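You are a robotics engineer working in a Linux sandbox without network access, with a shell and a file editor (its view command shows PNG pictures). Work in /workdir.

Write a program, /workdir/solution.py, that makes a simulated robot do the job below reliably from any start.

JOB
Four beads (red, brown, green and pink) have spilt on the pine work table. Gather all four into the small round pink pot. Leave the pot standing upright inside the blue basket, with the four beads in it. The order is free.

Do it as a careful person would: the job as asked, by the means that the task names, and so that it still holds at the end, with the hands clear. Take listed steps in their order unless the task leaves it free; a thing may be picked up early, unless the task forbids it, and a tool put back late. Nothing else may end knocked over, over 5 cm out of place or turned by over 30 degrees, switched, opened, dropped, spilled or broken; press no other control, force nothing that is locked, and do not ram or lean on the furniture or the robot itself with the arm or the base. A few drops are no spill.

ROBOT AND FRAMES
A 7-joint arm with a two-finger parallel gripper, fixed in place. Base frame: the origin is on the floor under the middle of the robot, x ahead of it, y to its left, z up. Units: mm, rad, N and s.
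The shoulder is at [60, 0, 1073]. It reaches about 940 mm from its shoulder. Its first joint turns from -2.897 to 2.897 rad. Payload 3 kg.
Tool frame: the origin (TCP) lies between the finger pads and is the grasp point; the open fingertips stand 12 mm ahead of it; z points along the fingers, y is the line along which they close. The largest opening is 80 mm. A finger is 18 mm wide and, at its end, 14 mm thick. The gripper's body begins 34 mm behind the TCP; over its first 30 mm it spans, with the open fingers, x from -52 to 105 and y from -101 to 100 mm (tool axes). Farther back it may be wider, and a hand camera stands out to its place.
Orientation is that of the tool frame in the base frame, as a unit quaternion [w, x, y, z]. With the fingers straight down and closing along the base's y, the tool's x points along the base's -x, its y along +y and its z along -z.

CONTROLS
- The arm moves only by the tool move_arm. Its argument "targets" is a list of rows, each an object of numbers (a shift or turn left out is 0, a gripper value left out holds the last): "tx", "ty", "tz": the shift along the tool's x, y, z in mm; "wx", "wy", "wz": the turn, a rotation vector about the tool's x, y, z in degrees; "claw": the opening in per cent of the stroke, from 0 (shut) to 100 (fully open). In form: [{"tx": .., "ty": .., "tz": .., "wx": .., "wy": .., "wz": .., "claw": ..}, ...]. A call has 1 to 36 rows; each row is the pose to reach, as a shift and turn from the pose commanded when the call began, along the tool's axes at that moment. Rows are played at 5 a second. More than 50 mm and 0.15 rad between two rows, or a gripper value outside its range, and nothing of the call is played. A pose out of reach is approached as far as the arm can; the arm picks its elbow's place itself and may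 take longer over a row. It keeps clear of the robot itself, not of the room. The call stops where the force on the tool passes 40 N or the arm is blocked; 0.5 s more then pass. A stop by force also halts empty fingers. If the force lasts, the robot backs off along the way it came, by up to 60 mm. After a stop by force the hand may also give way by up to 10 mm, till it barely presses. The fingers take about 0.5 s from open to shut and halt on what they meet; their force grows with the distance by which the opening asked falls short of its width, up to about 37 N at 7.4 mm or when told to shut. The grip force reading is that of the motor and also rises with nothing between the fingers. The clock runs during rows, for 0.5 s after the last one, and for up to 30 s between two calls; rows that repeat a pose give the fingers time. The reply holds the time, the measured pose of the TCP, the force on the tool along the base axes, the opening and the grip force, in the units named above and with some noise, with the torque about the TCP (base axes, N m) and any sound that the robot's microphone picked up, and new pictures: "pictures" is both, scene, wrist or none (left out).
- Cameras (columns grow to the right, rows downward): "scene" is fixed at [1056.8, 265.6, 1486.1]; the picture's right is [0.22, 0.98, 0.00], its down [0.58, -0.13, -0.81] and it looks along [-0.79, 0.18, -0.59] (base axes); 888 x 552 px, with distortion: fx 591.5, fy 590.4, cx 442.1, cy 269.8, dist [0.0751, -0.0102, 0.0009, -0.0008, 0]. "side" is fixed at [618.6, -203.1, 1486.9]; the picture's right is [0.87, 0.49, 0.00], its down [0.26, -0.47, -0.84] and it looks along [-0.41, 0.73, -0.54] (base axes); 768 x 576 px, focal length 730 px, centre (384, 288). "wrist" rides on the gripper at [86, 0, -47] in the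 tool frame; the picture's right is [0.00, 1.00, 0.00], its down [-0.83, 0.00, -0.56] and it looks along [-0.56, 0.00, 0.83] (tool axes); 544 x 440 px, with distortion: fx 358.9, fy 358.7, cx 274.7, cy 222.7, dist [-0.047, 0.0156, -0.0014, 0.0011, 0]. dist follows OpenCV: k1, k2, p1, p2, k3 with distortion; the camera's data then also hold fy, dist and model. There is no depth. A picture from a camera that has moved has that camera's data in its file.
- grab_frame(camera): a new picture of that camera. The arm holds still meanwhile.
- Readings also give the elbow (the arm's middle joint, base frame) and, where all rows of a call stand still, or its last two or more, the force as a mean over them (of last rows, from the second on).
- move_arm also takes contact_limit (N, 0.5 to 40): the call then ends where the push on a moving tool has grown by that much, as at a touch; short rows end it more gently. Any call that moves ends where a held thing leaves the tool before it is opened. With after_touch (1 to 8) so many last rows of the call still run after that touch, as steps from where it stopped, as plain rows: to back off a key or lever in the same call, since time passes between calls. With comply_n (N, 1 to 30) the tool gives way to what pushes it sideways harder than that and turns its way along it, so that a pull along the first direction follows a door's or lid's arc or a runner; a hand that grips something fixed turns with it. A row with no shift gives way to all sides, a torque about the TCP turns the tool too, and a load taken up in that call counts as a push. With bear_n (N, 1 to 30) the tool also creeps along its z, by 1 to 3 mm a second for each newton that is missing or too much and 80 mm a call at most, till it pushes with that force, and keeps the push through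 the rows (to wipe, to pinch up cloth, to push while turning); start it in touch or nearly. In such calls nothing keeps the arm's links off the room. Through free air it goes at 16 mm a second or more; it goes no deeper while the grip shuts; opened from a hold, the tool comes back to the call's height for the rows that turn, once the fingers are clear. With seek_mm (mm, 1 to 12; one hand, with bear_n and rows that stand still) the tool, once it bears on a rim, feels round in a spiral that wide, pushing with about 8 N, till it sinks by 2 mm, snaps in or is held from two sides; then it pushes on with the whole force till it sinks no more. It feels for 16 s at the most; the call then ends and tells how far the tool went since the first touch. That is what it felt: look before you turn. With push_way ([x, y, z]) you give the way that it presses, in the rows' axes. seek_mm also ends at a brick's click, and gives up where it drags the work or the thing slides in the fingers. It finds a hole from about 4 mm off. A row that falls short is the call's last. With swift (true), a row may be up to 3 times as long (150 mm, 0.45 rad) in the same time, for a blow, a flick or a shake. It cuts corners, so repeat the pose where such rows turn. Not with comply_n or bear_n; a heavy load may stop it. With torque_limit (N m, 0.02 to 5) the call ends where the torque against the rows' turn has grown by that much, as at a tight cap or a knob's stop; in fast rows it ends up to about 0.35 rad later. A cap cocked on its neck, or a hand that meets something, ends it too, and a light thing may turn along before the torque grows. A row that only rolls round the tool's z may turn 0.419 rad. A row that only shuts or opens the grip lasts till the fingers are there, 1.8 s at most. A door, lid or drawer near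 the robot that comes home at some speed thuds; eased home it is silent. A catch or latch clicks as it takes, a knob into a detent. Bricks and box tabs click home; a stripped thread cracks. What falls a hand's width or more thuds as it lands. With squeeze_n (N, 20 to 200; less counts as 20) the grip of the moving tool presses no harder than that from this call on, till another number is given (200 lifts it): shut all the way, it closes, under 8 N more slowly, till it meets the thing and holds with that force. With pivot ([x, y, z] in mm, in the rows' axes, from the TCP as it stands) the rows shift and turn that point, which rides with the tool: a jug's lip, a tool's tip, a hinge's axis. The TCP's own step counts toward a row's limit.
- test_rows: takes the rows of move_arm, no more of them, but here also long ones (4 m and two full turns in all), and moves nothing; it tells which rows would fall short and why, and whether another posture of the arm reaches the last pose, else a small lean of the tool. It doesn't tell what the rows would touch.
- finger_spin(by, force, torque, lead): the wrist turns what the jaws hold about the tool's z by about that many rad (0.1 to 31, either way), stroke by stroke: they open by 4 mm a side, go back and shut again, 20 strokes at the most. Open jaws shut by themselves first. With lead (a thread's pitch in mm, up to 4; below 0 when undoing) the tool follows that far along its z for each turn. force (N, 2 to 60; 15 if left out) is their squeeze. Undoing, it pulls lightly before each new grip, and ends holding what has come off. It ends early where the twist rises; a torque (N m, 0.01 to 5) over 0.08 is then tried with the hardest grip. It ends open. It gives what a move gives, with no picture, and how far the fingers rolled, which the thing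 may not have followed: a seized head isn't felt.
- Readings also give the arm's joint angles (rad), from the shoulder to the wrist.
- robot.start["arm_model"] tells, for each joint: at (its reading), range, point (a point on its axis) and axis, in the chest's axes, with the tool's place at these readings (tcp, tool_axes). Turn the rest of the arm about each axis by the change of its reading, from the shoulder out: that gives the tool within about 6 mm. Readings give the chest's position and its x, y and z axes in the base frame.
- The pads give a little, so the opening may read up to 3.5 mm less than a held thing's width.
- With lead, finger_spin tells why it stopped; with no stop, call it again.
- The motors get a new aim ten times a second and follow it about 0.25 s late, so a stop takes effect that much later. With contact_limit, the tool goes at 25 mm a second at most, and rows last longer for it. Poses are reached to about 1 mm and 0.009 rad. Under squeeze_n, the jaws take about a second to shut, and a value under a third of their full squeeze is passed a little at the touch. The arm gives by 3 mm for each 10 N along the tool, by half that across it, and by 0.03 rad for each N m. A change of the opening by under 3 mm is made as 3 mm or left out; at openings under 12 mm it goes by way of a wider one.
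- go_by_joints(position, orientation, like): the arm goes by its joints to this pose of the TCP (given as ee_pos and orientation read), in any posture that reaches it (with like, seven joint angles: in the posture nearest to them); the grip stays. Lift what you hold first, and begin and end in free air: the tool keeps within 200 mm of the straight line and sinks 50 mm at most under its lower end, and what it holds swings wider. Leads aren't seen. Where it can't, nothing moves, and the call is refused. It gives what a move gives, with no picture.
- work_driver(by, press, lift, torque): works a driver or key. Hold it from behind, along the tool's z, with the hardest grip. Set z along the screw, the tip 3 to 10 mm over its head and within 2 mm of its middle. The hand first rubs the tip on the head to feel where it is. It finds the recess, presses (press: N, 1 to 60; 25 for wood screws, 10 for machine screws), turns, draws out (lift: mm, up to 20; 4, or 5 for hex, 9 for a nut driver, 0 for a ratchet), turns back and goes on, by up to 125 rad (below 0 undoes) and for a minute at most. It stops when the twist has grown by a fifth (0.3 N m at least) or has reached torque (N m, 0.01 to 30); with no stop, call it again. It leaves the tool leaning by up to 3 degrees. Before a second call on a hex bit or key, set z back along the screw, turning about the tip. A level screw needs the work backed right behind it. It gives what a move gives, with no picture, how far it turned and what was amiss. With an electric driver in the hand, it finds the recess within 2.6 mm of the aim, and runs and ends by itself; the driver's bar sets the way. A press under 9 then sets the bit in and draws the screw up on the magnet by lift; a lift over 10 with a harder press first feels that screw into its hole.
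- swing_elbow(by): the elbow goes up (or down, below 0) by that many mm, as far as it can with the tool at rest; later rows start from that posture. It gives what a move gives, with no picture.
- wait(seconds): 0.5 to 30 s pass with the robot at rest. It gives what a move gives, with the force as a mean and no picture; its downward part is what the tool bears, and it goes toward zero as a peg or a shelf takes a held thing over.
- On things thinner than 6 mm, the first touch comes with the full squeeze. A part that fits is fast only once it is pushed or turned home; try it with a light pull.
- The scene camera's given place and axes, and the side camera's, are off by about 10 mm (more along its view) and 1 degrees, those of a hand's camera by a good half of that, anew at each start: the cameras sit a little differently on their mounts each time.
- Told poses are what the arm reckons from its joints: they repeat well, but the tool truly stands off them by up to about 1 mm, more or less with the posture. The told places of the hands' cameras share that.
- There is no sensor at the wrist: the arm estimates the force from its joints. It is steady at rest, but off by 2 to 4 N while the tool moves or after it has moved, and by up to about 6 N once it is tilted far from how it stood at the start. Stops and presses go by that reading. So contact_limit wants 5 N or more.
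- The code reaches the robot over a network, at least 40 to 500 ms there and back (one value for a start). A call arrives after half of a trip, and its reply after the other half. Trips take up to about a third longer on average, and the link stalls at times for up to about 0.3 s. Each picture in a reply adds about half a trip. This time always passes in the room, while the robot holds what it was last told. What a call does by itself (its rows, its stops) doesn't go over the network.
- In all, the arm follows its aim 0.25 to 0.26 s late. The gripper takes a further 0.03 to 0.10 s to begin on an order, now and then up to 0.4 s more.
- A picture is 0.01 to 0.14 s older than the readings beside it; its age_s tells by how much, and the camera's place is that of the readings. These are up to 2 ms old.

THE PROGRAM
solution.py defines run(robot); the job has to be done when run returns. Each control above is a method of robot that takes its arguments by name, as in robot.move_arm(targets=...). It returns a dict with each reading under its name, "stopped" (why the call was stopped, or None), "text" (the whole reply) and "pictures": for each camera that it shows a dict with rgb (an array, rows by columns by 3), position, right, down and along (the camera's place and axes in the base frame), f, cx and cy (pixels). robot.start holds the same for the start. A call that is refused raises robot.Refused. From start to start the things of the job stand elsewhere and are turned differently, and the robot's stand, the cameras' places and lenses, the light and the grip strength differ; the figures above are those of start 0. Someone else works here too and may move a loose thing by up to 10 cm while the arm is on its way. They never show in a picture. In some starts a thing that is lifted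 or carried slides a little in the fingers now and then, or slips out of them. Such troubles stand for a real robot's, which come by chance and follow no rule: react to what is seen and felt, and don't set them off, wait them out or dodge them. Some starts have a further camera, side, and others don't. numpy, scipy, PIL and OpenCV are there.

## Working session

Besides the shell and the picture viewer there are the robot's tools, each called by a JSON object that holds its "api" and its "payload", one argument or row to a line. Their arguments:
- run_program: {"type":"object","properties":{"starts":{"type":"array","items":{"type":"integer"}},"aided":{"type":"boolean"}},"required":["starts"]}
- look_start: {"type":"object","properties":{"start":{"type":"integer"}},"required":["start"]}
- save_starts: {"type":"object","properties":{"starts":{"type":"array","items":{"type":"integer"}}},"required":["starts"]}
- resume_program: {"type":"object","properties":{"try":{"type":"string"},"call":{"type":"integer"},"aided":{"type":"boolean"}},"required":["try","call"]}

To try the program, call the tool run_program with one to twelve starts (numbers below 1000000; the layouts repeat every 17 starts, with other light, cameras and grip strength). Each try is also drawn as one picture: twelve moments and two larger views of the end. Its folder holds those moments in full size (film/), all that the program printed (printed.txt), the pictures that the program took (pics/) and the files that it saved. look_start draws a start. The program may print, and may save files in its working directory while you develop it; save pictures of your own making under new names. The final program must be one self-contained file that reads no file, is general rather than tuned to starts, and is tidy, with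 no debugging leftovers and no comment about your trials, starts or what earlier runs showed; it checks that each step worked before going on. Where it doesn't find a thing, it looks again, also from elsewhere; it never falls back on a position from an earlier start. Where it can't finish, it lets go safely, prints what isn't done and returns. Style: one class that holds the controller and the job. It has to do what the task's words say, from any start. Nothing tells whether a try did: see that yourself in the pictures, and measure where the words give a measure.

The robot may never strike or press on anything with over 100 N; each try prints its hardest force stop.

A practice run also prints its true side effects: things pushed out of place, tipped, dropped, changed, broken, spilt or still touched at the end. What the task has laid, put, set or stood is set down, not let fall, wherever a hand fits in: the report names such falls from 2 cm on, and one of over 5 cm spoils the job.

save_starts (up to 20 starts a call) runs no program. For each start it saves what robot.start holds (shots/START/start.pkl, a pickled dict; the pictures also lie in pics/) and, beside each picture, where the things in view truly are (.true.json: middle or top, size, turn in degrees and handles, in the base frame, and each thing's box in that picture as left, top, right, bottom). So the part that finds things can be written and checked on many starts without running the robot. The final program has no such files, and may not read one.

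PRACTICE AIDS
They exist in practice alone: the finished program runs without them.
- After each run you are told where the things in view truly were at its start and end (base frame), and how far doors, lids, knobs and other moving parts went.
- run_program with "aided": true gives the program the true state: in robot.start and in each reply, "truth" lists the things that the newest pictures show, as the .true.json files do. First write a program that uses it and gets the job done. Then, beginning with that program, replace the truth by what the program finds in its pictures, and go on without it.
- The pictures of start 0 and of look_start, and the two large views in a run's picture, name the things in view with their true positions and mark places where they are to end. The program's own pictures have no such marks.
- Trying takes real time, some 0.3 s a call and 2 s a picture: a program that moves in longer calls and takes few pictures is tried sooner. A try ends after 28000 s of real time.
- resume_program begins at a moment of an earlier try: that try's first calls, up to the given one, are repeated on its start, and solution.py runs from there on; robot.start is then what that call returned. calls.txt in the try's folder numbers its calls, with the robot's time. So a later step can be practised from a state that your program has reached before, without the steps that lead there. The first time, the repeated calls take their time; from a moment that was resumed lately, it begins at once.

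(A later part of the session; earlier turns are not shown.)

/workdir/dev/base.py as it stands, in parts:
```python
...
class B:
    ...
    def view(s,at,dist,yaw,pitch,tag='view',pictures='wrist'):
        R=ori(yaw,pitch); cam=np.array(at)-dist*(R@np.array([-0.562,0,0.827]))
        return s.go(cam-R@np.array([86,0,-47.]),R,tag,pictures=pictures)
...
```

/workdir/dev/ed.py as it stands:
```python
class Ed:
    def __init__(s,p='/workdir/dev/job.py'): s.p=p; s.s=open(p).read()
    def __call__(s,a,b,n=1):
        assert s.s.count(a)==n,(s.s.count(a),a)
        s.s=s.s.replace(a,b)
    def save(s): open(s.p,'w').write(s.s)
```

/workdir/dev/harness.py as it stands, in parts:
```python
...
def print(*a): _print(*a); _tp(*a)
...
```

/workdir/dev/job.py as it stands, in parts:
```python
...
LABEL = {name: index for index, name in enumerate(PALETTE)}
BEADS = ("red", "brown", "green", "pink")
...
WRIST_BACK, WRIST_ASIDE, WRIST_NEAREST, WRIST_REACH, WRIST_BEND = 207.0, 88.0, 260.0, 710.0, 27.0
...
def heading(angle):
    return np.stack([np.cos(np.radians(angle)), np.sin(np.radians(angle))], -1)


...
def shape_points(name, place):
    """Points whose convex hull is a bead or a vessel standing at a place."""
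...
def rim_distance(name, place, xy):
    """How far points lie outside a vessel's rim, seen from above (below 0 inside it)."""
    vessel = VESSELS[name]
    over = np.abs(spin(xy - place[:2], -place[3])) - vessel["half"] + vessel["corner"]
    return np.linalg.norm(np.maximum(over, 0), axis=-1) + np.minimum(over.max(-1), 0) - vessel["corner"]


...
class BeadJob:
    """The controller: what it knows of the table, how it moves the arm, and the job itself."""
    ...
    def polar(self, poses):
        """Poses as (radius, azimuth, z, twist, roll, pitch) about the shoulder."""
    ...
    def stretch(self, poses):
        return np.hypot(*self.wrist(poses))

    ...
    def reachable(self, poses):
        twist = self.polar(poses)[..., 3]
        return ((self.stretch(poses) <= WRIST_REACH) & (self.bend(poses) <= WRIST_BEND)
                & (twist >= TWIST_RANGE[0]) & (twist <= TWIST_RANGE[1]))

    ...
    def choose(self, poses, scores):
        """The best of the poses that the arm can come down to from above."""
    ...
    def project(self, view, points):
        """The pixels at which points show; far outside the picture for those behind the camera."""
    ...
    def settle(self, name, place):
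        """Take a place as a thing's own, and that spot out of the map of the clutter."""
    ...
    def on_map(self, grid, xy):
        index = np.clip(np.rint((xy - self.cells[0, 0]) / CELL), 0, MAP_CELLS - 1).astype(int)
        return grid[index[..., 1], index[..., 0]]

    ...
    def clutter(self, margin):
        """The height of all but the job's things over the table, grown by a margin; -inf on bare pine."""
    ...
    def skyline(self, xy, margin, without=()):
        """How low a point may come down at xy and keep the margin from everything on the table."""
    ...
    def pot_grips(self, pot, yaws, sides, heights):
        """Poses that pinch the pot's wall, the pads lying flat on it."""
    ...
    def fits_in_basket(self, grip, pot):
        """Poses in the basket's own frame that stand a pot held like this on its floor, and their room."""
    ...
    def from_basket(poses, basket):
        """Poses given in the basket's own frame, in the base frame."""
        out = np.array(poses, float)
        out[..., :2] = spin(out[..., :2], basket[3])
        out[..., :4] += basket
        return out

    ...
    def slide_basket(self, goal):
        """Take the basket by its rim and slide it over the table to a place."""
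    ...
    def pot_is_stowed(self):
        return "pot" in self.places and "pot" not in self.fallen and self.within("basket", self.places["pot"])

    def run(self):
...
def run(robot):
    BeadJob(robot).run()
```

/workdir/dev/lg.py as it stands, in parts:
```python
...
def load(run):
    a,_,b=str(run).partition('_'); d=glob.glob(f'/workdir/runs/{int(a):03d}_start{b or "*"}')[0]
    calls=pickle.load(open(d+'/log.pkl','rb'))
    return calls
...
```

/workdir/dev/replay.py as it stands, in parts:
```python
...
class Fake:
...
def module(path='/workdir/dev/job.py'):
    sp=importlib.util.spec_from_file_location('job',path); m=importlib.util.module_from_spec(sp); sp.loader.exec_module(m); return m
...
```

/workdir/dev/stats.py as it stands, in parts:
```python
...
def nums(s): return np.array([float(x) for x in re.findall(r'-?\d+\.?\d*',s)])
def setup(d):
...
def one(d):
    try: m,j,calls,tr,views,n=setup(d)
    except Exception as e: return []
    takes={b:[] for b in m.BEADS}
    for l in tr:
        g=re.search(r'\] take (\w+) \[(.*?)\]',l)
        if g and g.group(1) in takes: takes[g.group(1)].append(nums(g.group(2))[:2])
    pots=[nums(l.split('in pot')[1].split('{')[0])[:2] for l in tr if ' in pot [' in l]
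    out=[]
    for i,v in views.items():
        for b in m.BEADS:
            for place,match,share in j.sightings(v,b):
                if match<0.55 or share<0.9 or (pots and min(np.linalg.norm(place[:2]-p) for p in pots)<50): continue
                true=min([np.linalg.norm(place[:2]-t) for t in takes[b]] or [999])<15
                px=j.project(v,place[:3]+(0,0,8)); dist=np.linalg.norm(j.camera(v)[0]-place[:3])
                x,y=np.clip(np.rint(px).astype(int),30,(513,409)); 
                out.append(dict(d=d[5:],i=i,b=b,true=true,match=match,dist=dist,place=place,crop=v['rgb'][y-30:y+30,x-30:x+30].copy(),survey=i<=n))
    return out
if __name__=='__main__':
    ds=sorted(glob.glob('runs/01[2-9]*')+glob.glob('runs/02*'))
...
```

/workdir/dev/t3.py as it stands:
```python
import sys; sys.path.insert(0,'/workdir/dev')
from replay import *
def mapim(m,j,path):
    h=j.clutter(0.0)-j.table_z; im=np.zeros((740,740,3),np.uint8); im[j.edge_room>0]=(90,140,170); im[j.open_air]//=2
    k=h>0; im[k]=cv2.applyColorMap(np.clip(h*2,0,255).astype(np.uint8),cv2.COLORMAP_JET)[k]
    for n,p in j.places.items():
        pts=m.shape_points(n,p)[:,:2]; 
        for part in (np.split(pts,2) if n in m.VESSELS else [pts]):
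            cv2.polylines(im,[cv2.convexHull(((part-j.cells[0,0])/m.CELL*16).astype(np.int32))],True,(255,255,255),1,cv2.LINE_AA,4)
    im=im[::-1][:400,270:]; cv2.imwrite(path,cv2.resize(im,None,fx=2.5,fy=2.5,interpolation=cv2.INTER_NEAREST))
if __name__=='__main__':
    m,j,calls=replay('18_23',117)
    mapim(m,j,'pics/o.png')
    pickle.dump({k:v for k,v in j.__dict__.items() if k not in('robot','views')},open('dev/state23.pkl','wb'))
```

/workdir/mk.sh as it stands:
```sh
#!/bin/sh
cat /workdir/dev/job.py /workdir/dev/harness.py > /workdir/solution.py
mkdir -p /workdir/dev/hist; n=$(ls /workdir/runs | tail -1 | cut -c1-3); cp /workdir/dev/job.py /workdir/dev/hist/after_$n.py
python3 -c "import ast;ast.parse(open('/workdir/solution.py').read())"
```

```bash
cd /workdir && cat > dev/t4.py <<'E'
import sys; sys.path.insert(0,'/workdir/dev')
from t3 import *
m=module(); calls=load('18_23'); j=m.BeadJob(Fake(calls,117))
orig=m.BeadJob.carve; hist=[]
def carve(self,view):
    orig(self,view); hist.append((self.robot.i,self.solid[0].copy(),view))
m.BeadJob.carve=carve
try: j.run()
except Halt as h: print(h)
mapim(m,j,'pics/o.png')
pickle.dump({k:v for k,v in j.__dict__.items() if k not in('robot','views')},open('dev/state23.pkl','wb'))
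pickle.dump([(i,np.packbits(s)) for i,s,v in hist],open('dev/hist23.pkl','wb'))
print([i for i,s,v in hist])
E
time python3 dev/t4.py; ls shots/23 shots/6 2>/dev/null; cat shots/6/pics/*scene*.true.json 2>/dev/null | head -c 3000
```

```text
Setback: the pink bead is not under the hand.
stop
[25, 25, 25, 25, 25, 25, 25, 25, 25, 29, 32, 36, 42, 48, 50, 54, 61, 67, 69, 73, 79, 85, 87, 91, 95, 97, 101, 107, 113, 116]
shots/23:
pics
start.pkl

shots/6:
pics
start.pkl
{"time_s": 0.0, "things": [{"name": "big bead", "centre": [672.0, 459.0, 768.0], "size": [19.0, 19.0, 16.0], "yaw": 40.0, "tilt": 0, "foot_top_z": [760.0, 776.0], "box": [320, 440, 331, 452]}, {"name": "bead pot", "centre": [562.0, 372.0, 780.0], "size": [86.0, 84.0, 40.0], "yaw": 133.0, "tilt": 0, "foot_top_z": [760.0, 800.0], "box": [270, 338, 326, 391]}, {"name": "big bead", "centre": [359.0, 362.0, 768.0], "size": [19.0, 19.0, 16.0], "yaw": -4.0, "tilt": 0, "foot_top_z": [760.0, 776.0], "box": [334, 245, 345, 255]}, {"name": "big bead", "centre": [327.0, 499.0, 768.0], "size": [19.0, 19.0, 16.0], "yaw": -66.0, "tilt": 0, "foot_top_z": [760.0, 776.0], "box": [415, 254, 427, 265]}, {"name": "big bead", "centre": [458.0, 493.0, 768.0], "size": [19.0, 19.0, 16.0], "yaw": 85.0, "tilt": 0, "foot_top_z": [760.0, 776.0], "box": [385, 324, 396, 336]}, {"name": "blue basket", "top": [180.0, 899.0, 764.0], "size": [144.0, 216.0], "yaw": -32.0}, {"name": "card box", "centre": [410.0, 630.0, 770.0], "size": [90.0, 60.0, 20.0], "yaw": -52.0, "tilt": 0, "foot_top_z": [760.0, 780.0], "box": [446, 306, 508, 356]}]}
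real	0m34.162s
user	0m31.691s
sys	0m4.376s
```

View /workdir/pics/o.png

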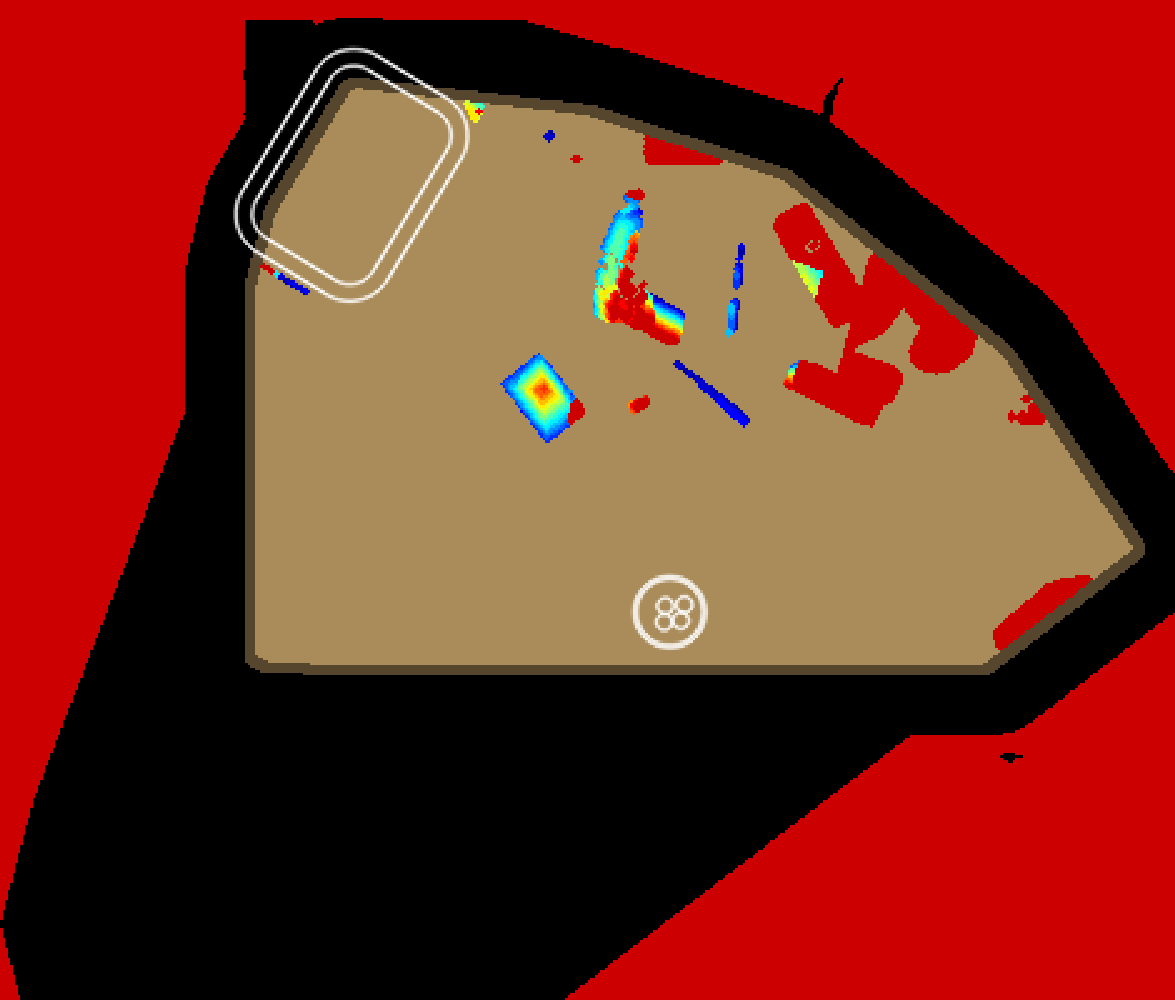

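```bash
cd /workdir && ls shots/23/pics; python3 - <<'E'
import cv2
import glob
f=glob.glob('shots/23/pics/*scene.png')[0]
a=cv2.imread(f); cv2.imwrite('pics/a.png',cv2.resize(a[200:552,250:800],None,fx=2,fy=2,interpolation=cv2.INTER_CUBIC))
E
```

```text
000_scene.json
000_scene.png
000_scene.true.json
000_side.json
000_side.png
000_side.true.json
000_wrist.json
000_wrist.png
000_wrist.true.json
```

View /workdir/pics/a.png

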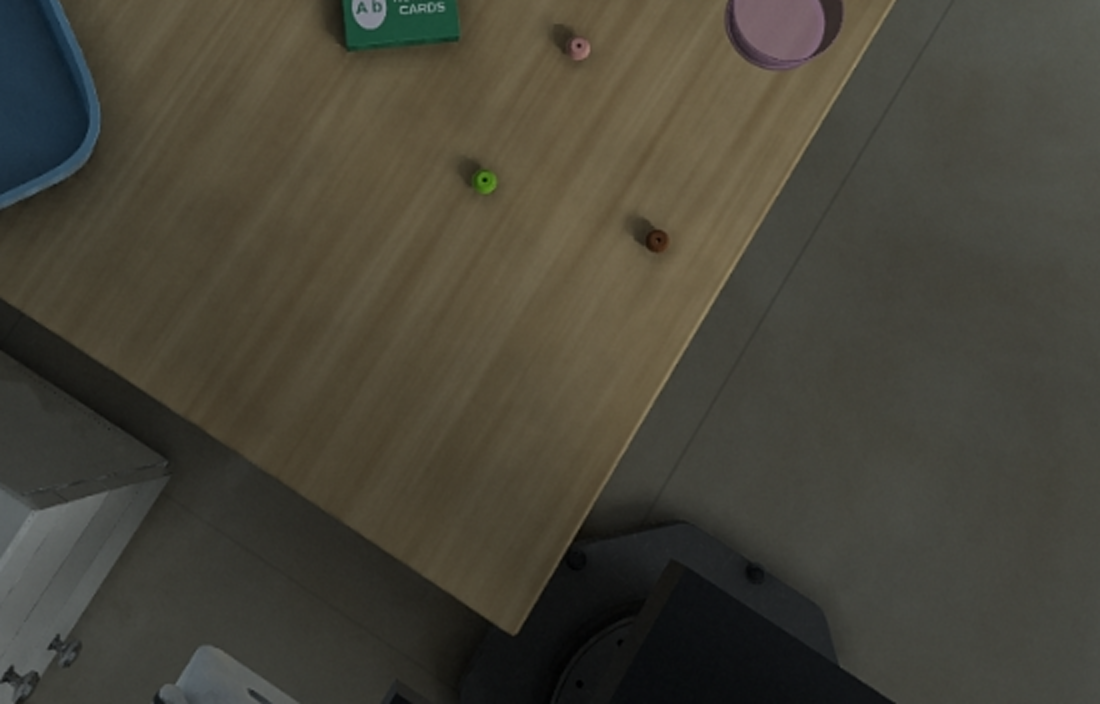

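```bash
cd /workdir && python3 - <<'E'
import cv2,pickle,numpy as np
a=cv2.imread('shots/23/pics/000_scene.png'); b=cv2.imread('shots/23/pics/000_side.png')
h=pickle.load(open('dev/hist23.pkl','rb'))
ims=[]
for i,s in h[:12]:
    s=np.unpackbits(s)[:740*740].reshape(740,740)*255
    im=s[::-1][20:260,340:640].copy(); cv2.putText(im,str(i),(4,18),0,0.6,128,2); ims.append(im)
g=np.vstack([np.hstack(ims[k:k+4]) for k in range(0,12,4)])
top=np.hstack([cv2.resize(a,(684,425)),cv2.resize(b,(516,425))])
cv2.imwrite('pics/a.png',np.vstack([top,cv2.cvtColor(g,cv2.COLOR_GRAY2BGR)]))
E
```

```text
(no output)
```

View /workdir/pics/a.png

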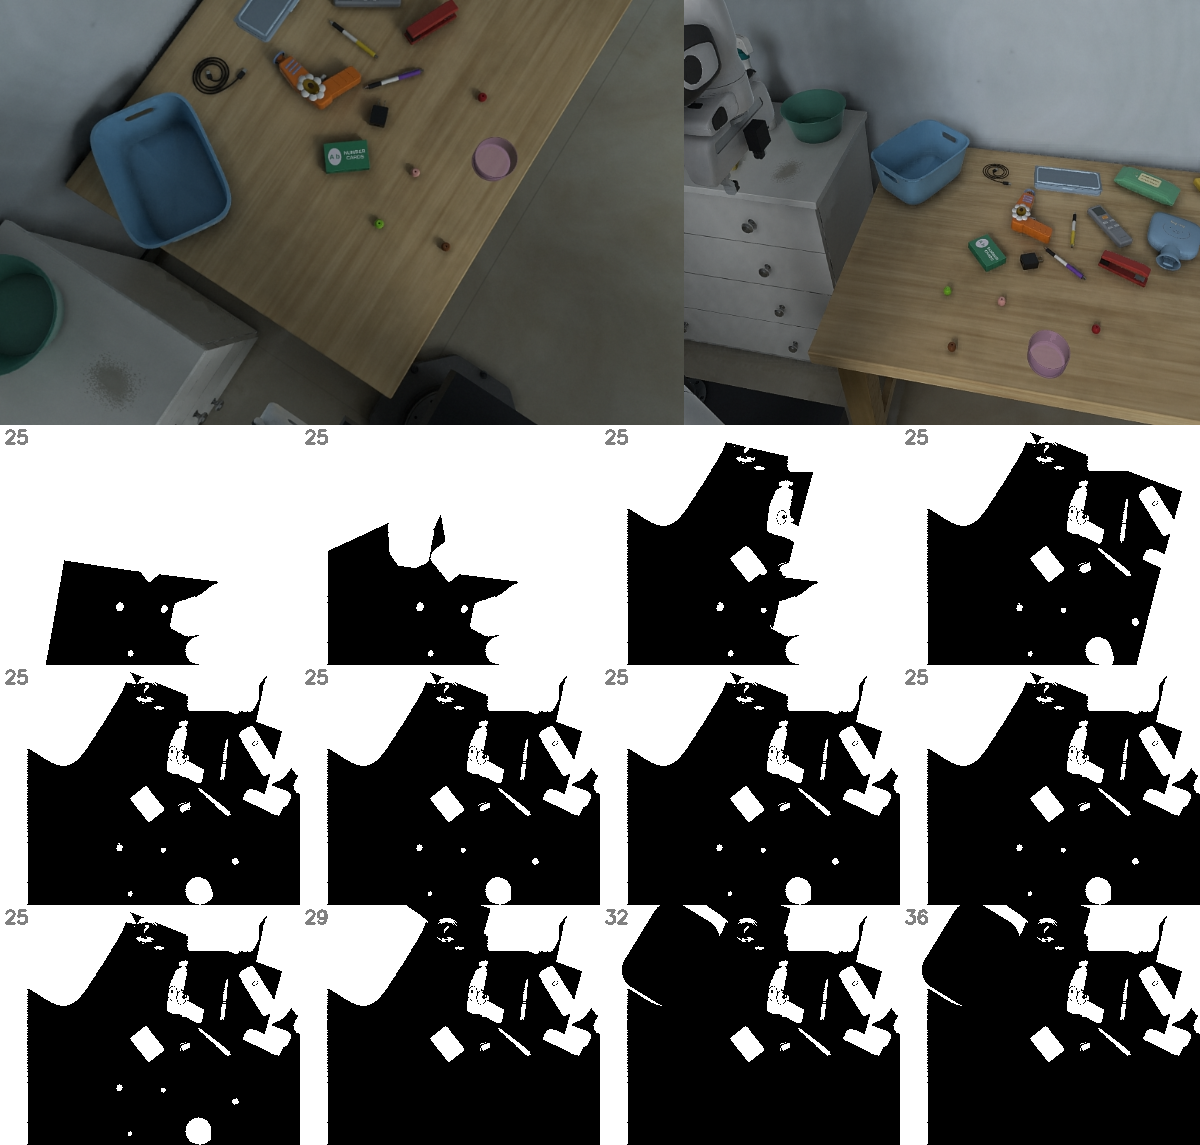

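```bash
cd /workdir && cat > dev/t5.py <<'E'
import sys; sys.path.insert(0,'/workdir/dev')
from stats import *
m,j,calls,tr,views,n=setup('runs/018_start23')
ims=[]
P=np.array([525,622,j.table_z+12])
for i,v in views.items():
    if i>n: break
    px=j.project(v,P)
    if not (30<px[0]<514 and 30<px[1]<410): continue
    x,y=np.rint(px).astype(int)
    c=lambda a: cv2.resize(a[y-30:y+30,x-30:x+30],None,fx=4,fy=4,interpolation=cv2.INTER_NEAREST)
    a=c(v['rgb'][...,::-1]); b=c((v['bare']*255).astype(np.uint8)); 
    t=v['tone']-j.pine
    d=c(np.clip(np.linalg.norm(t[...,:2],axis=-1)*1000,0,255).astype(np.uint8)); e=c(np.clip(-t[...,2]*100,0,255).astype(np.uint8))
    print(i,t[y,x], v['rgb'][y,x])
    ims.append(np.vstack([a]+[cv2.cvtColor(k,cv2.COLOR_GRAY2BGR) for k in (b,d,e)]))
cv2.imwrite('pics/a.png',np.hstack(ims))
E
python3 dev/t5.py
```

```text
11 [-0.2  0.4 -1.4] [18 21 24]
14 [-0.2  0.3 -1.1] [28 33 37]
23 [-0.2  0.3  0.5] [162 177 186]
```

View /workdir/pics/a.png

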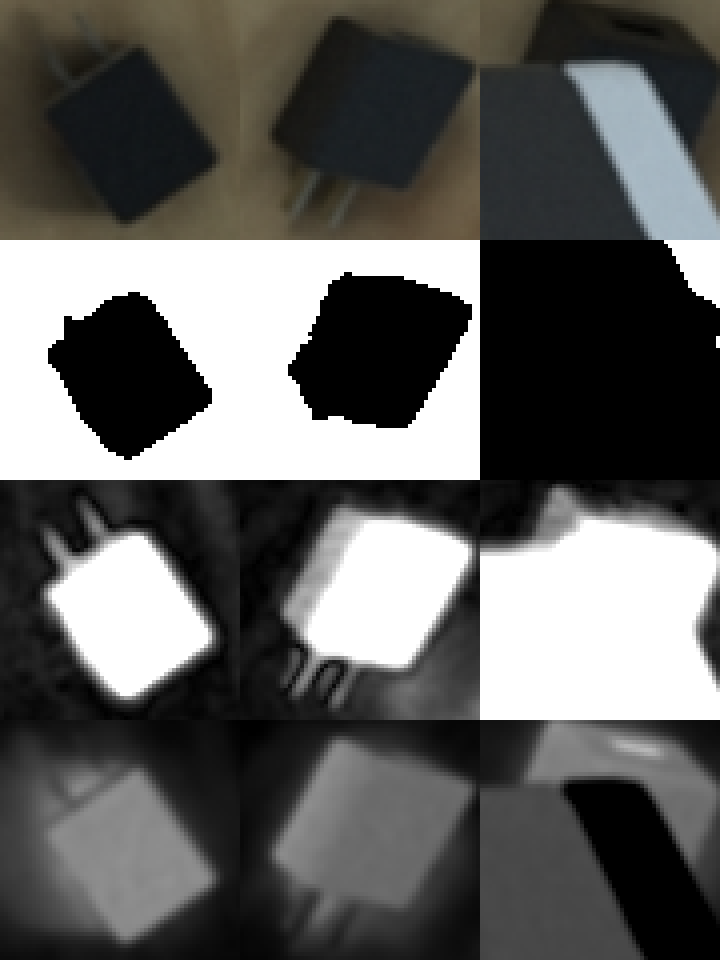

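```bash
cd /workdir && cat > dev/t5.py <<'E'
import sys; sys.path.insert(0,'/workdir/dev')
from stats import *
m,j,calls,tr,views,n=setup('runs/018_start23')
ims=[]
P=np.array([525,620,j.table_z+12])
for i,v in views.items():
    px=j.project(v,P)
    if not (-10<px[0]<554 and -10<px[1]<450): continue
    x,y=np.rint(px).astype(int)+50
    c=lambda a: cv2.resize(cv2.copyMakeBorder(a,50,50,50,50,cv2.BORDER_CONSTANT)[y-35:y+35,x-35:x+35],None,fx=2.5,fy=2.5,interpolation=cv2.INTER_NEAREST)
    t=v['tone']-j.pine; gap=np.linalg.norm(t[...,:2],axis=-1)
    new=v['bare']&(gap<np.interp(t[...,2],(-1.3,-0.6),(0.04,0.15)))
    new2=v['bare']&(t[...,2]>-1.0)
    a=c(np.clip(v['rgb'][...,::-1]*1.8,0,255).astype(np.uint8)); cv2.putText(a,str(i),(4,18),0,0.6,(0,255,255),2)
    ims.append(np.vstack([a]+[cv2.cvtColor(c((k*255).astype(np.uint8)),cv2.COLOR_GRAY2BGR) for k in (v['bare'],new,new2)]))
cv2.imwrite('pics/a.png',np.hstack(ims[:9]))
E
python3 dev/t5.py
```

```text
(no output)
```

View /workdir/pics/a.png

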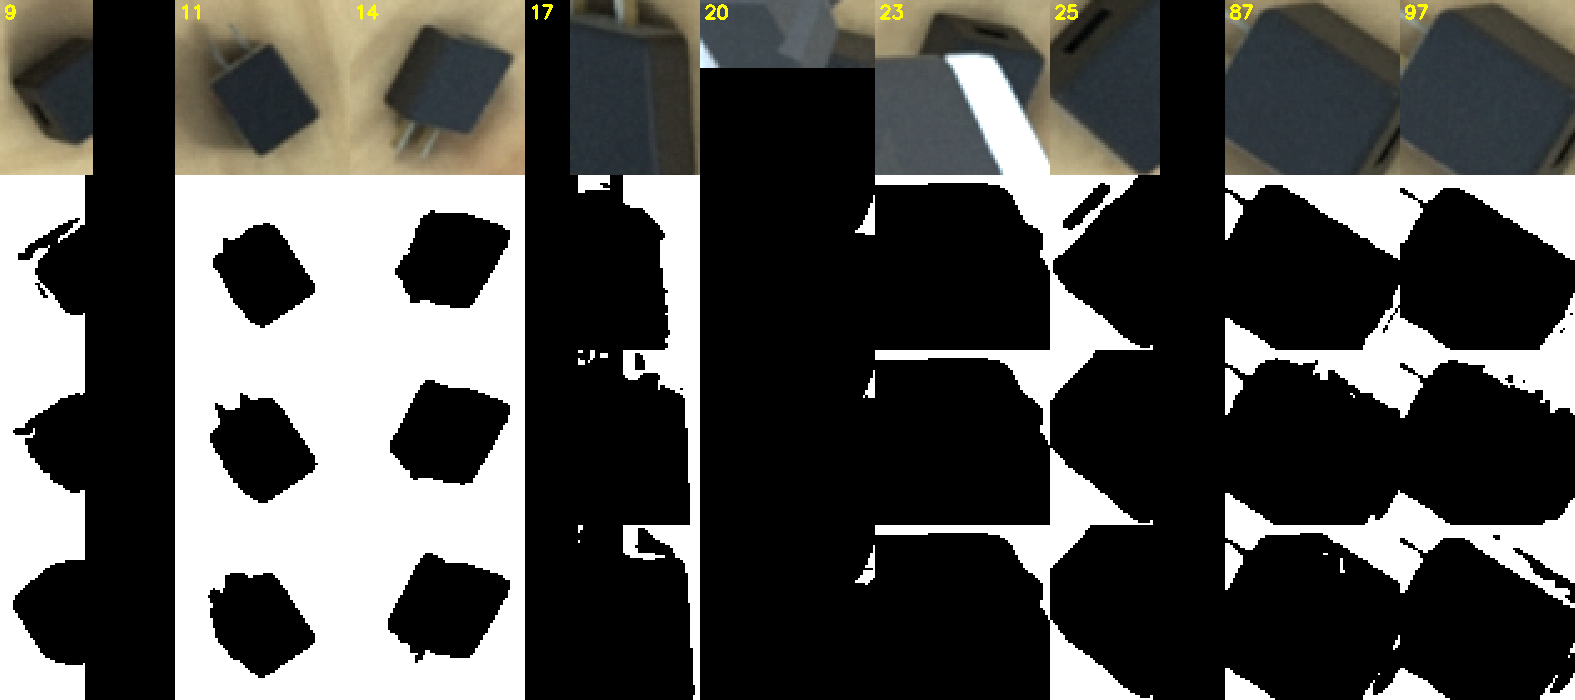

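```bash
cd /workdir && cat > dev/t6.py <<'E'
import sys; sys.path.insert(0,'/workdir/dev')
from stats import *
def one(d):
    try: m,j,calls,tr,views,n=setup(d)
    except Exception as e: return None
    out=[]
    for rule in (0,1):
        j.solid[:]=True
        for i,v in views.items():
            if i>n+5: break
            t=v['tone']-j.pine; gap=np.linalg.norm(t[...,:2],axis=-1)
            w=dict(v)
            if rule: w['bare']=v['bare']&(gap<np.interp(t[...,2],(-1.3,-0.6),(0.04,0.15)))
            j.carve(w)
        out.append(j.clutter(0.0)>0)
    im=np.zeros((740,740,3),np.uint8); im[j.edge_room>0]=(90,140,170); im[out[1]]=(0,0,255); im[out[0]]=(80,80,80); im[j.edge_room<-20]=0
    r,c=np.nonzero(j.edge_room>0); cy,cx=int(r.mean()),int(c.mean())
    im=cv2.getRectSubPix(im,(380,300),(cx,cy))[::-1].copy(); cv2.putText(im,d[5:],(4,18),0,0.5,(0,255,255),1)
    return im,int((out[1]&~out[0]).sum())
if __name__=='__main__':
    ds=sorted(glob.glob('runs/013*')+glob.glob('runs/01[7-8]*'))[:16]
    with Pool(4) as p: res=[r for r in p.map(one,ds) if r]
    print([r[1] for r in res]); ims=[r[0] for r in res]
    while len(ims)%4: ims.append(ims[0]*0)
    cv2.imwrite('pics/a.png',np.vstack([np.hstack(ims[k:k+4]) for k in range(0,len(ims),4)]))
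E
time python3 dev/t6.py
```

```text
[300, 219, 379, 358, 334, 402, 355, 388, 220, 484, 185, 302, 299, 286, 372, 298]
real	1m22.814s
user	2m29.949s
sys	0m6.569s
```

View /workdir/pics/a.png

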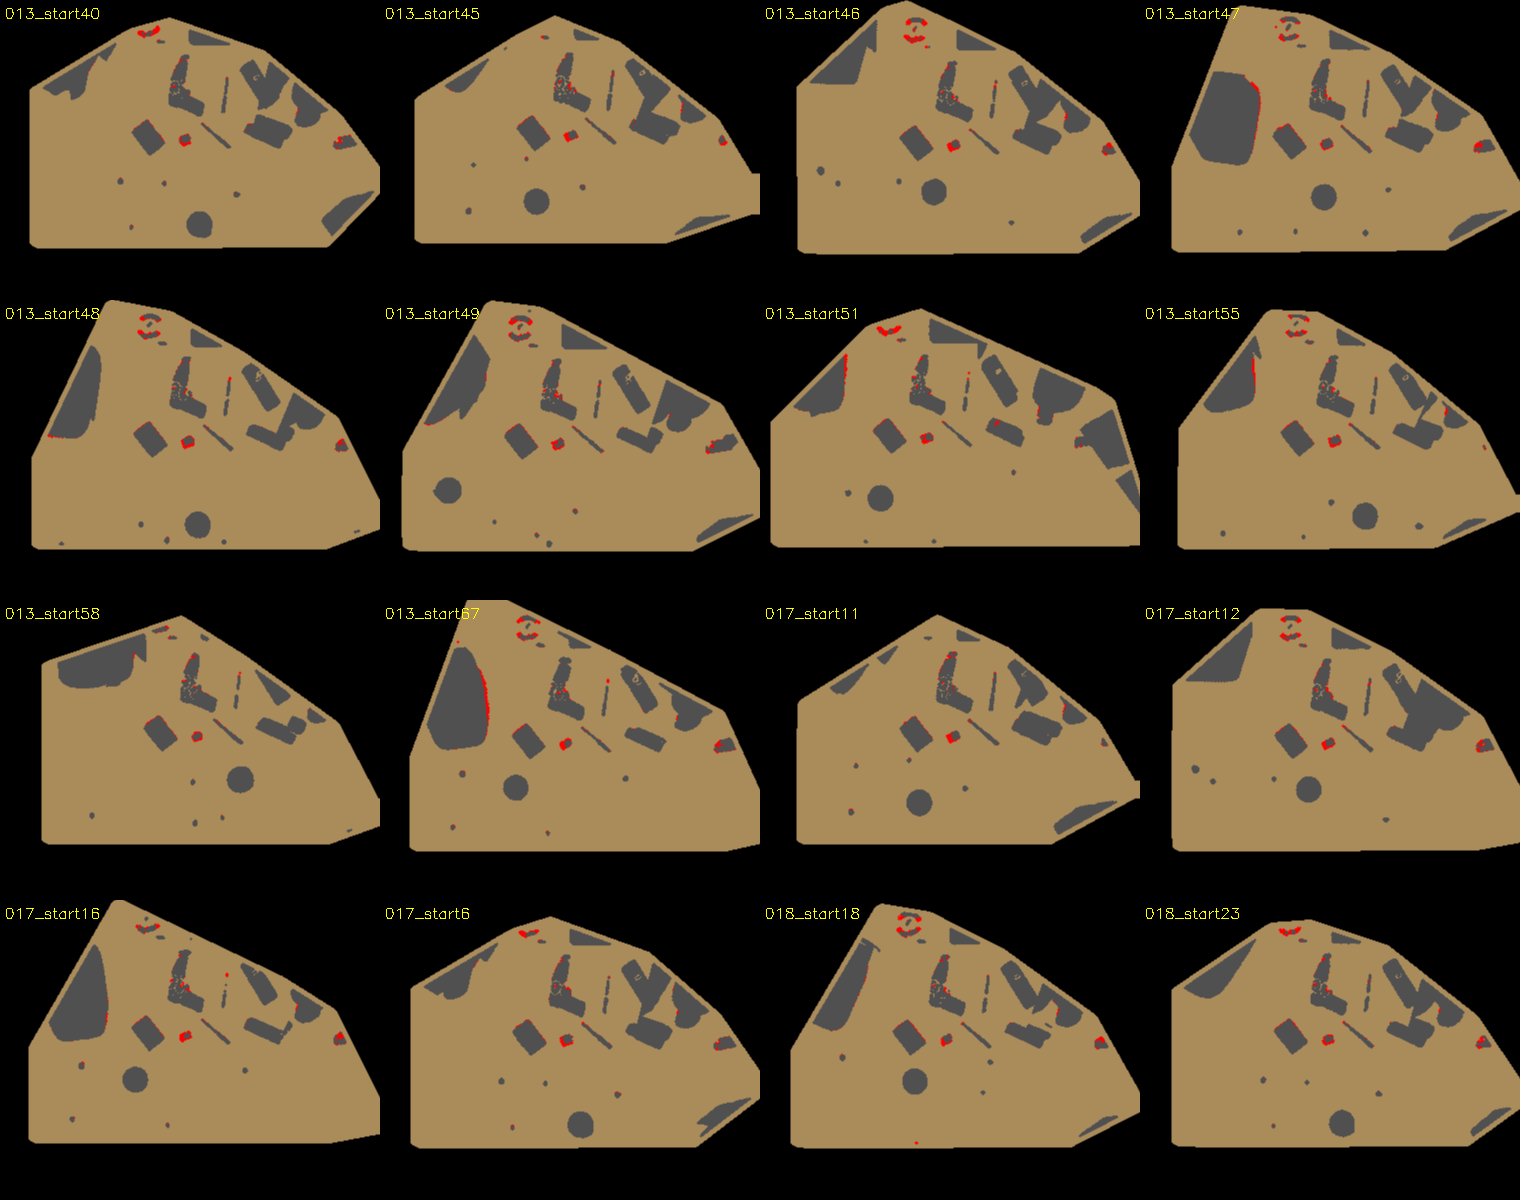

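```bash
cd /workdir && cp dev/job.py dev/hist/before_fix23.py && python3 - <<'E'
import sys; sys.path.insert(0,'dev')
from ed import Ed
rep=Ed()
rep('''        view["bare"] = (view["labels"] == LABEL["pine"]) & (view["tone"][..., 2] > pine[2] - 1.6) & view["open"]
        view["clean"] = view["bare"] & (np.linalg.norm(view["tone"][..., :2] - pine[:2], axis=-1) < 0.085)
''','''        shade, off_colour = pine[2] - view["tone"][..., 2], np.linalg.norm(view["tone"][..., :2] - pine[:2], axis=-1)
        tolerance = np.interp(shade, (0.6, 1.3, 1.6), (0.15, 0.04, 0.0))  # dark things mirror the pine's colour
        view["bare"] = (view["labels"] == LABEL["pine"]) & (off_colour < tolerance) & view["open"]
        view["clean"] = view["bare"] & (off_colour < 0.085)
''')
rep('''            self.solid[0, rim_distance(name, place, self.cells) < 7] = False
''','''            self.solid[0, rim_distance(name, place, self.cells) < VESSELS[name]["hides"]] = False
''')
rep('''# Vessels: a rim with rounded corners, and walls that draw in by `taper` toward the foot.
VESSELS = {
    "pot": dict(half=(43.0, 43.0), corner=43.0, height=40.0, taper=3.5, wall=3.2, floor=4.0),
    "basket": dict(half=(102.0, 138.0), corner=53.0, height=105.0, taper=20.0, wall=8.0, floor=4.0),
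}''','''# Vessels: a rim with rounded corners, and walls that draw in by `taper` toward the foot.
# Each `hides` a strip of the table that wide round its rim from the cameras.
VESSELS = {
    "pot": dict(half=(43.0, 43.0), corner=43.0, height=40.0, taper=3.5, wall=3.2, floor=4.0, hides=7.0),
    "basket": dict(half=(102.0, 138.0), corner=53.0, height=105.0, taper=20.0, wall=8.0, floor=4.0, hides=20.0),
}''')
rep('''        self.fallen = set()              # those of them that left it last by slipping out
''','')
rep('''                self.fallen.add(name)
''','')
rep('''        self.fallen.discard(name)
''','')
rep('''"pot" in self.places and "pot" not in self.fallen and self.within''','''"pot" in self.places and self.within''')
rep('''        missing += ["the pot is not set down in the basket"] * (not self.pot_is_stowed())''','''        missing += ["the pot is not in the basket"] * (not self.pot_is_stowed())''')
rep('''        print("Not done: " + "; ".join(missing) + "." if missing else "Done: the pot stands in the basket with all four beads.")
''','''        print(f"Not done: {'; '.join(missing)}." if missing else "Done: the pot is in the basket with its four beads.")
''')
rep('''        score = (-fall - 3 * np.maximum(fall - 16, 0) - 3 * np.maximum(21 - space, 0) - 0.05 * np.abs(poses[:, 5] - pitch)
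                 + 0.9 * np.linalg.norm(spots, axis=1) * (len(self.potted) < len(BEADS) - 1))
        return poses[self.choose(poses, score)]
''','''        cost = fall + 3 * np.maximum(fall - 16, 0) + 3 * np.maximum(21 - space, 0) + 0.05 * np.abs(poses[:, 5] - pitch)
        leaves_room = 0.9 * np.linalg.norm(spots, axis=1) * (len(self.potted) < len(BEADS) - 1)
        return poses[self.choose(poses, leaves_room - cost)]
''')
a=rep.s.index('    def plan_basket_place(self):'); b=rep.s.index('    def slide_basket(self, goal):')
rep.s=rep.s[:a]+'''    def basket_slides(self):
        """The shifts toward the shoulder that the basket can slide by, each with a measure of its drawbacks."""
        basket = self.places["basket"]
        rim, foot = np.split(shape_points("basket", basket), 2)
        walls = np.vstack([foot + (rim - foot) * share for share in (0.0, 0.3, 0.6, 1.0)])
        yield np.zeros(2), 0.0
        for turn in (0, 15, -15, 30, -30, 45, -45):
            way, grazes = heading(self.polar([*basket, 0, 0])[1] + 180 + turn), False
            for length in range(10, 260, 10):
                xy = walls[:, :2] + length * way
                ahead = rim_distance("basket", basket, xy) > VESSELS["basket"]["hides"] + 6
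                near, deep = ((self.skyline(xy[ahead], margin, ("basket",)) > walls[ahead, 2] + 12).any()
                              for margin in (6.0, -6.0))
                overhang = (min(self.on_map(self.edge_room, foot[:, :2]).min(), 0)
                            - self.on_map(self.edge_room, xy[:len(foot)]).min())
                if deep or overhang > 25:
                    break
                grazes |= near
                yield length * way, 3.5 + 0.01 * length + 0.1 * max(overhang, 0) + 15.0 * grazes

    def plan_basket_place(self):
        """Where the basket should stand for the hand to reach into it with room: as it is, if that will do."""
        pot, options = self.places["pot"], []
        poses, room = self.fits_in_basket(self.pot_grips(pot, (0,), (1,), (32,))[0], pot)
        for shift, drawbacks in self.basket_slides():
            place = self.places["basket"] + (*shift, 0, 0)
            fits = self.from_basket(poses, place)
            in_reach = self.reachable(fits) & (self.stretch(fits) < WRIST_REACH - 8 * shift.any())
            if in_reach.any():
                options.append((min(room[in_reach].max(), 12) - drawbacks, place))
        if not options:
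            raise RuntimeError("the basket is out of reach, and the way to draw it nearer is not free")
        return max(options, key=lambda option: option[0])[1]

'''+rep.s[b:]
rep.save()
E
awk 'length>120{print FILENAME": "FNR": "length}' dev/job.py
cat > dev/t7.py <<'E'
import sys; sys.path.insert(0,'/workdir/dev')
from stats import *
import time
def one(d):
    try: m,j,calls,tr,views,n=setup(d)
    except Exception as e: return d+' '+repr(e)
    L=[l for l in tr if l.startswith('  basket [')]
    if not L: return d+' none'
    k=tr.index(L[0]); last=int(re.findall(r'\[(\d+)',"\n".join(l[:10] for l in tr[:k]))[-1])
    potl=[l for l in tr[:k] if ' in pot [' in l][-1]
    old=nums(L[0])
    for i,v in views.items():
        if i<=last+4: j.carve(v)
    j.settle('pot',nums(potl.split('in pot')[1].split('{')[0])); j.settle('basket',old[:4])
    t=time.time()
    try: new=j.plan_basket_place()
    except Exception as e: return d+' '+repr(e)
    return f'{d[5:]} {old[:4]} old {old[4:6]-old[:2]} new {new[:2]-old[:2]} t={time.time()-t:.1f}'
if __name__=='__main__':
    ds=sorted(glob.glob('runs/01[2-8]*'))
    with Pool(4) as p: print('\n'.join(p.map(one,ds)))
E
time python3 dev/t7.py
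```

```text
012_start35 [225.2 722.9 760.  -24.3] old [0. 0.] new [0. 0.] t=2.3
012_start36 [329.  782.2 760.8  35.8] old [0. 0.] new [0. 0.] t=2.4
012_start37 [165.7 778.7 760.2  24.2] old [0. 0.] new [0. 0.] t=1.8
012_start39 [267.5 764.6 760.5  22. ] old [0. 0.] new [0. 0.] t=2.5
012_start40 [179.1 897.4 760.5 149.6] old [ -21.  -158.6] new [ -21.  -158.6] t=2.6
012_start41 [343.  847.7 759.9   1.4] old [ -6.1 -99.8] new [-31.7 -94.9] t=2.8
012_start42 [ 29.4 776.6 760.3 102.5] old [-4.7 -8.9] new [ -4.4 -19.5] t=1.9
012_start43 [221.5 687.1 760.4  27. ] old [0. 0.] new [0. 0.] t=2.3
012_start44 [662.  346.7 758.5 -49.7] old [0. 0.] new [0. 0.] t=2.5
runs/012_start45 AttributeError("'NoneType' object has no attribute 'group'")
013_start40 [178.8 896.9 760.9 -30.3] old [ -21.  -158.6] new [ -21.  -158.6] t=2.5
013_start45 [296.2 827.3 759.9 143.8] old [-56.5 -94.3] new [ -30.2 -105.8] t=2.6
013_start46 [215.9 892.9 760.  177.5] old [ -20.6 -118.3] new [ -20.6 -118.2] t=2.4
013_start47 [276.5 634.1 759.5  -8.1] old [0. 0.] new [0. 0.] t=2.1
013_start48 [203.7 702.2 760.7 172.1] old [0. 0.] new [0. 0.] t=2.2
013_start49 [174.9 748.9 760.3 -56.5] old [  4.3 -39.8] new [  4.4 -39.8] t=2.6
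013_start51 [ 40.9 871.6 759.7   0.1] old [ 22.4 -76.8] new [  1.8 -80. ] t=3.2
013_start55 [284.3 781.6 759.7  14.7] old [0. 0.] new [0. 0.] t=2.3
013_start58 [343.5 848.2 760.3   1.3] old [ -6.1 -99.8] new [-31.7 -94.8] t=2.9
013_start67 [245.4 676.6 760.1 187.2] old [0. 0.] new [0. 0.] t=2.6
014_start0 [ 41.4 871.1 760.3  -0.7] old [  1.7 -80. ] new [  1.7 -80. ] t=2.6
014_start10 [666.2 348.3 760.  -48.1] old [0. 0.] new [0. 0.] t=1.9
014_start3 [166.2 780.4 759.5  25.8] old [0. 0.] new [0. 0.] t=2.4
014_start8 [ 29.  777.1 761.  103. ] old [0. 0.] new [0. 0.] t=1.8
015_start1 [229.  726.6 760.2 -25.8] old [0. 0.] new [0. 0.] t=2.2
015_start14 [199.5 707.5 760.2  -7.8] old [0. 0.] new [0. 0.] t=2.2
015_start5 [266.7 763.4 760.2  22.2] old [0. 0.] new [0. 0.] t=2.0
015_start7 [343.1 848.4 760.2   3. ] old [ -6.  -99.8] new [-31.6 -94.9] t=2.8
016_start15 [179.8 749.2 760.2 122. ] old [  4.1 -39.8] new [  4.1 -39.8] t=2.7
016_start2 [328.1 782.  761.   36.8] old [0. 0.] new [0. 0.] t=2.6
016_start4 [283.3 783.1 759.5  15.5] old [0. 0.] new [0. 0.] t=2.3
016_start9 [226.4 685.  760.2  26.4] old [0. 0.] new [0. 0.] t=2.4
017_start11 [295.8 827.3 759.7 -35.4] old [ -30.1 -105.8] new [ -30.2 -105.8] t=3.1
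017_start12 [215.4 893.2 760.5  -3.7] old [ -20.6 -118.2] new [ -20.6 -118.2] t=2.1
017_start16 [248.2 677.  761.  186.5] old [0. 0.] new [0. 0.] t=2.0
017_start6 [178.7 897.7 759.8 148.1] old [ -20.9 -158.6] new [ -20.9 -158.6] t=1.4
018_start18 [224.9 724.9 760.1 -24.2] old [0. 0.] new [0. 0.] t=2.3
018_start23 [180.5 898.6 760.2 -31.4] old [0. 0.] new [ -21.2 -158.6] t=1.6
018_start29 [216.3 892.7 760.4 176.4] old [ -20.7 -118.2] new [ -20.7 -118.2] t=0.9
018_start31 [203.2 706.7 759.8  -8.9] old [0. 0.] new [0. 0.] t=1.6
real	4m1.296s
user	7m15.442s
sys	0m22.630s
```

```bash
cd /workdir && ./mk.sh && grep -c sab solution.py; tail -5 solution.py
```

```text
3
    log = _Log(robot); t0 = _tm.process_time()
    try:
        BeadJob(log).run()
    finally:
        _tp('cpu', round(_tm.process_time() - t0)); _pk.dump(log.calls, open('log.pkl', 'wb'))
```

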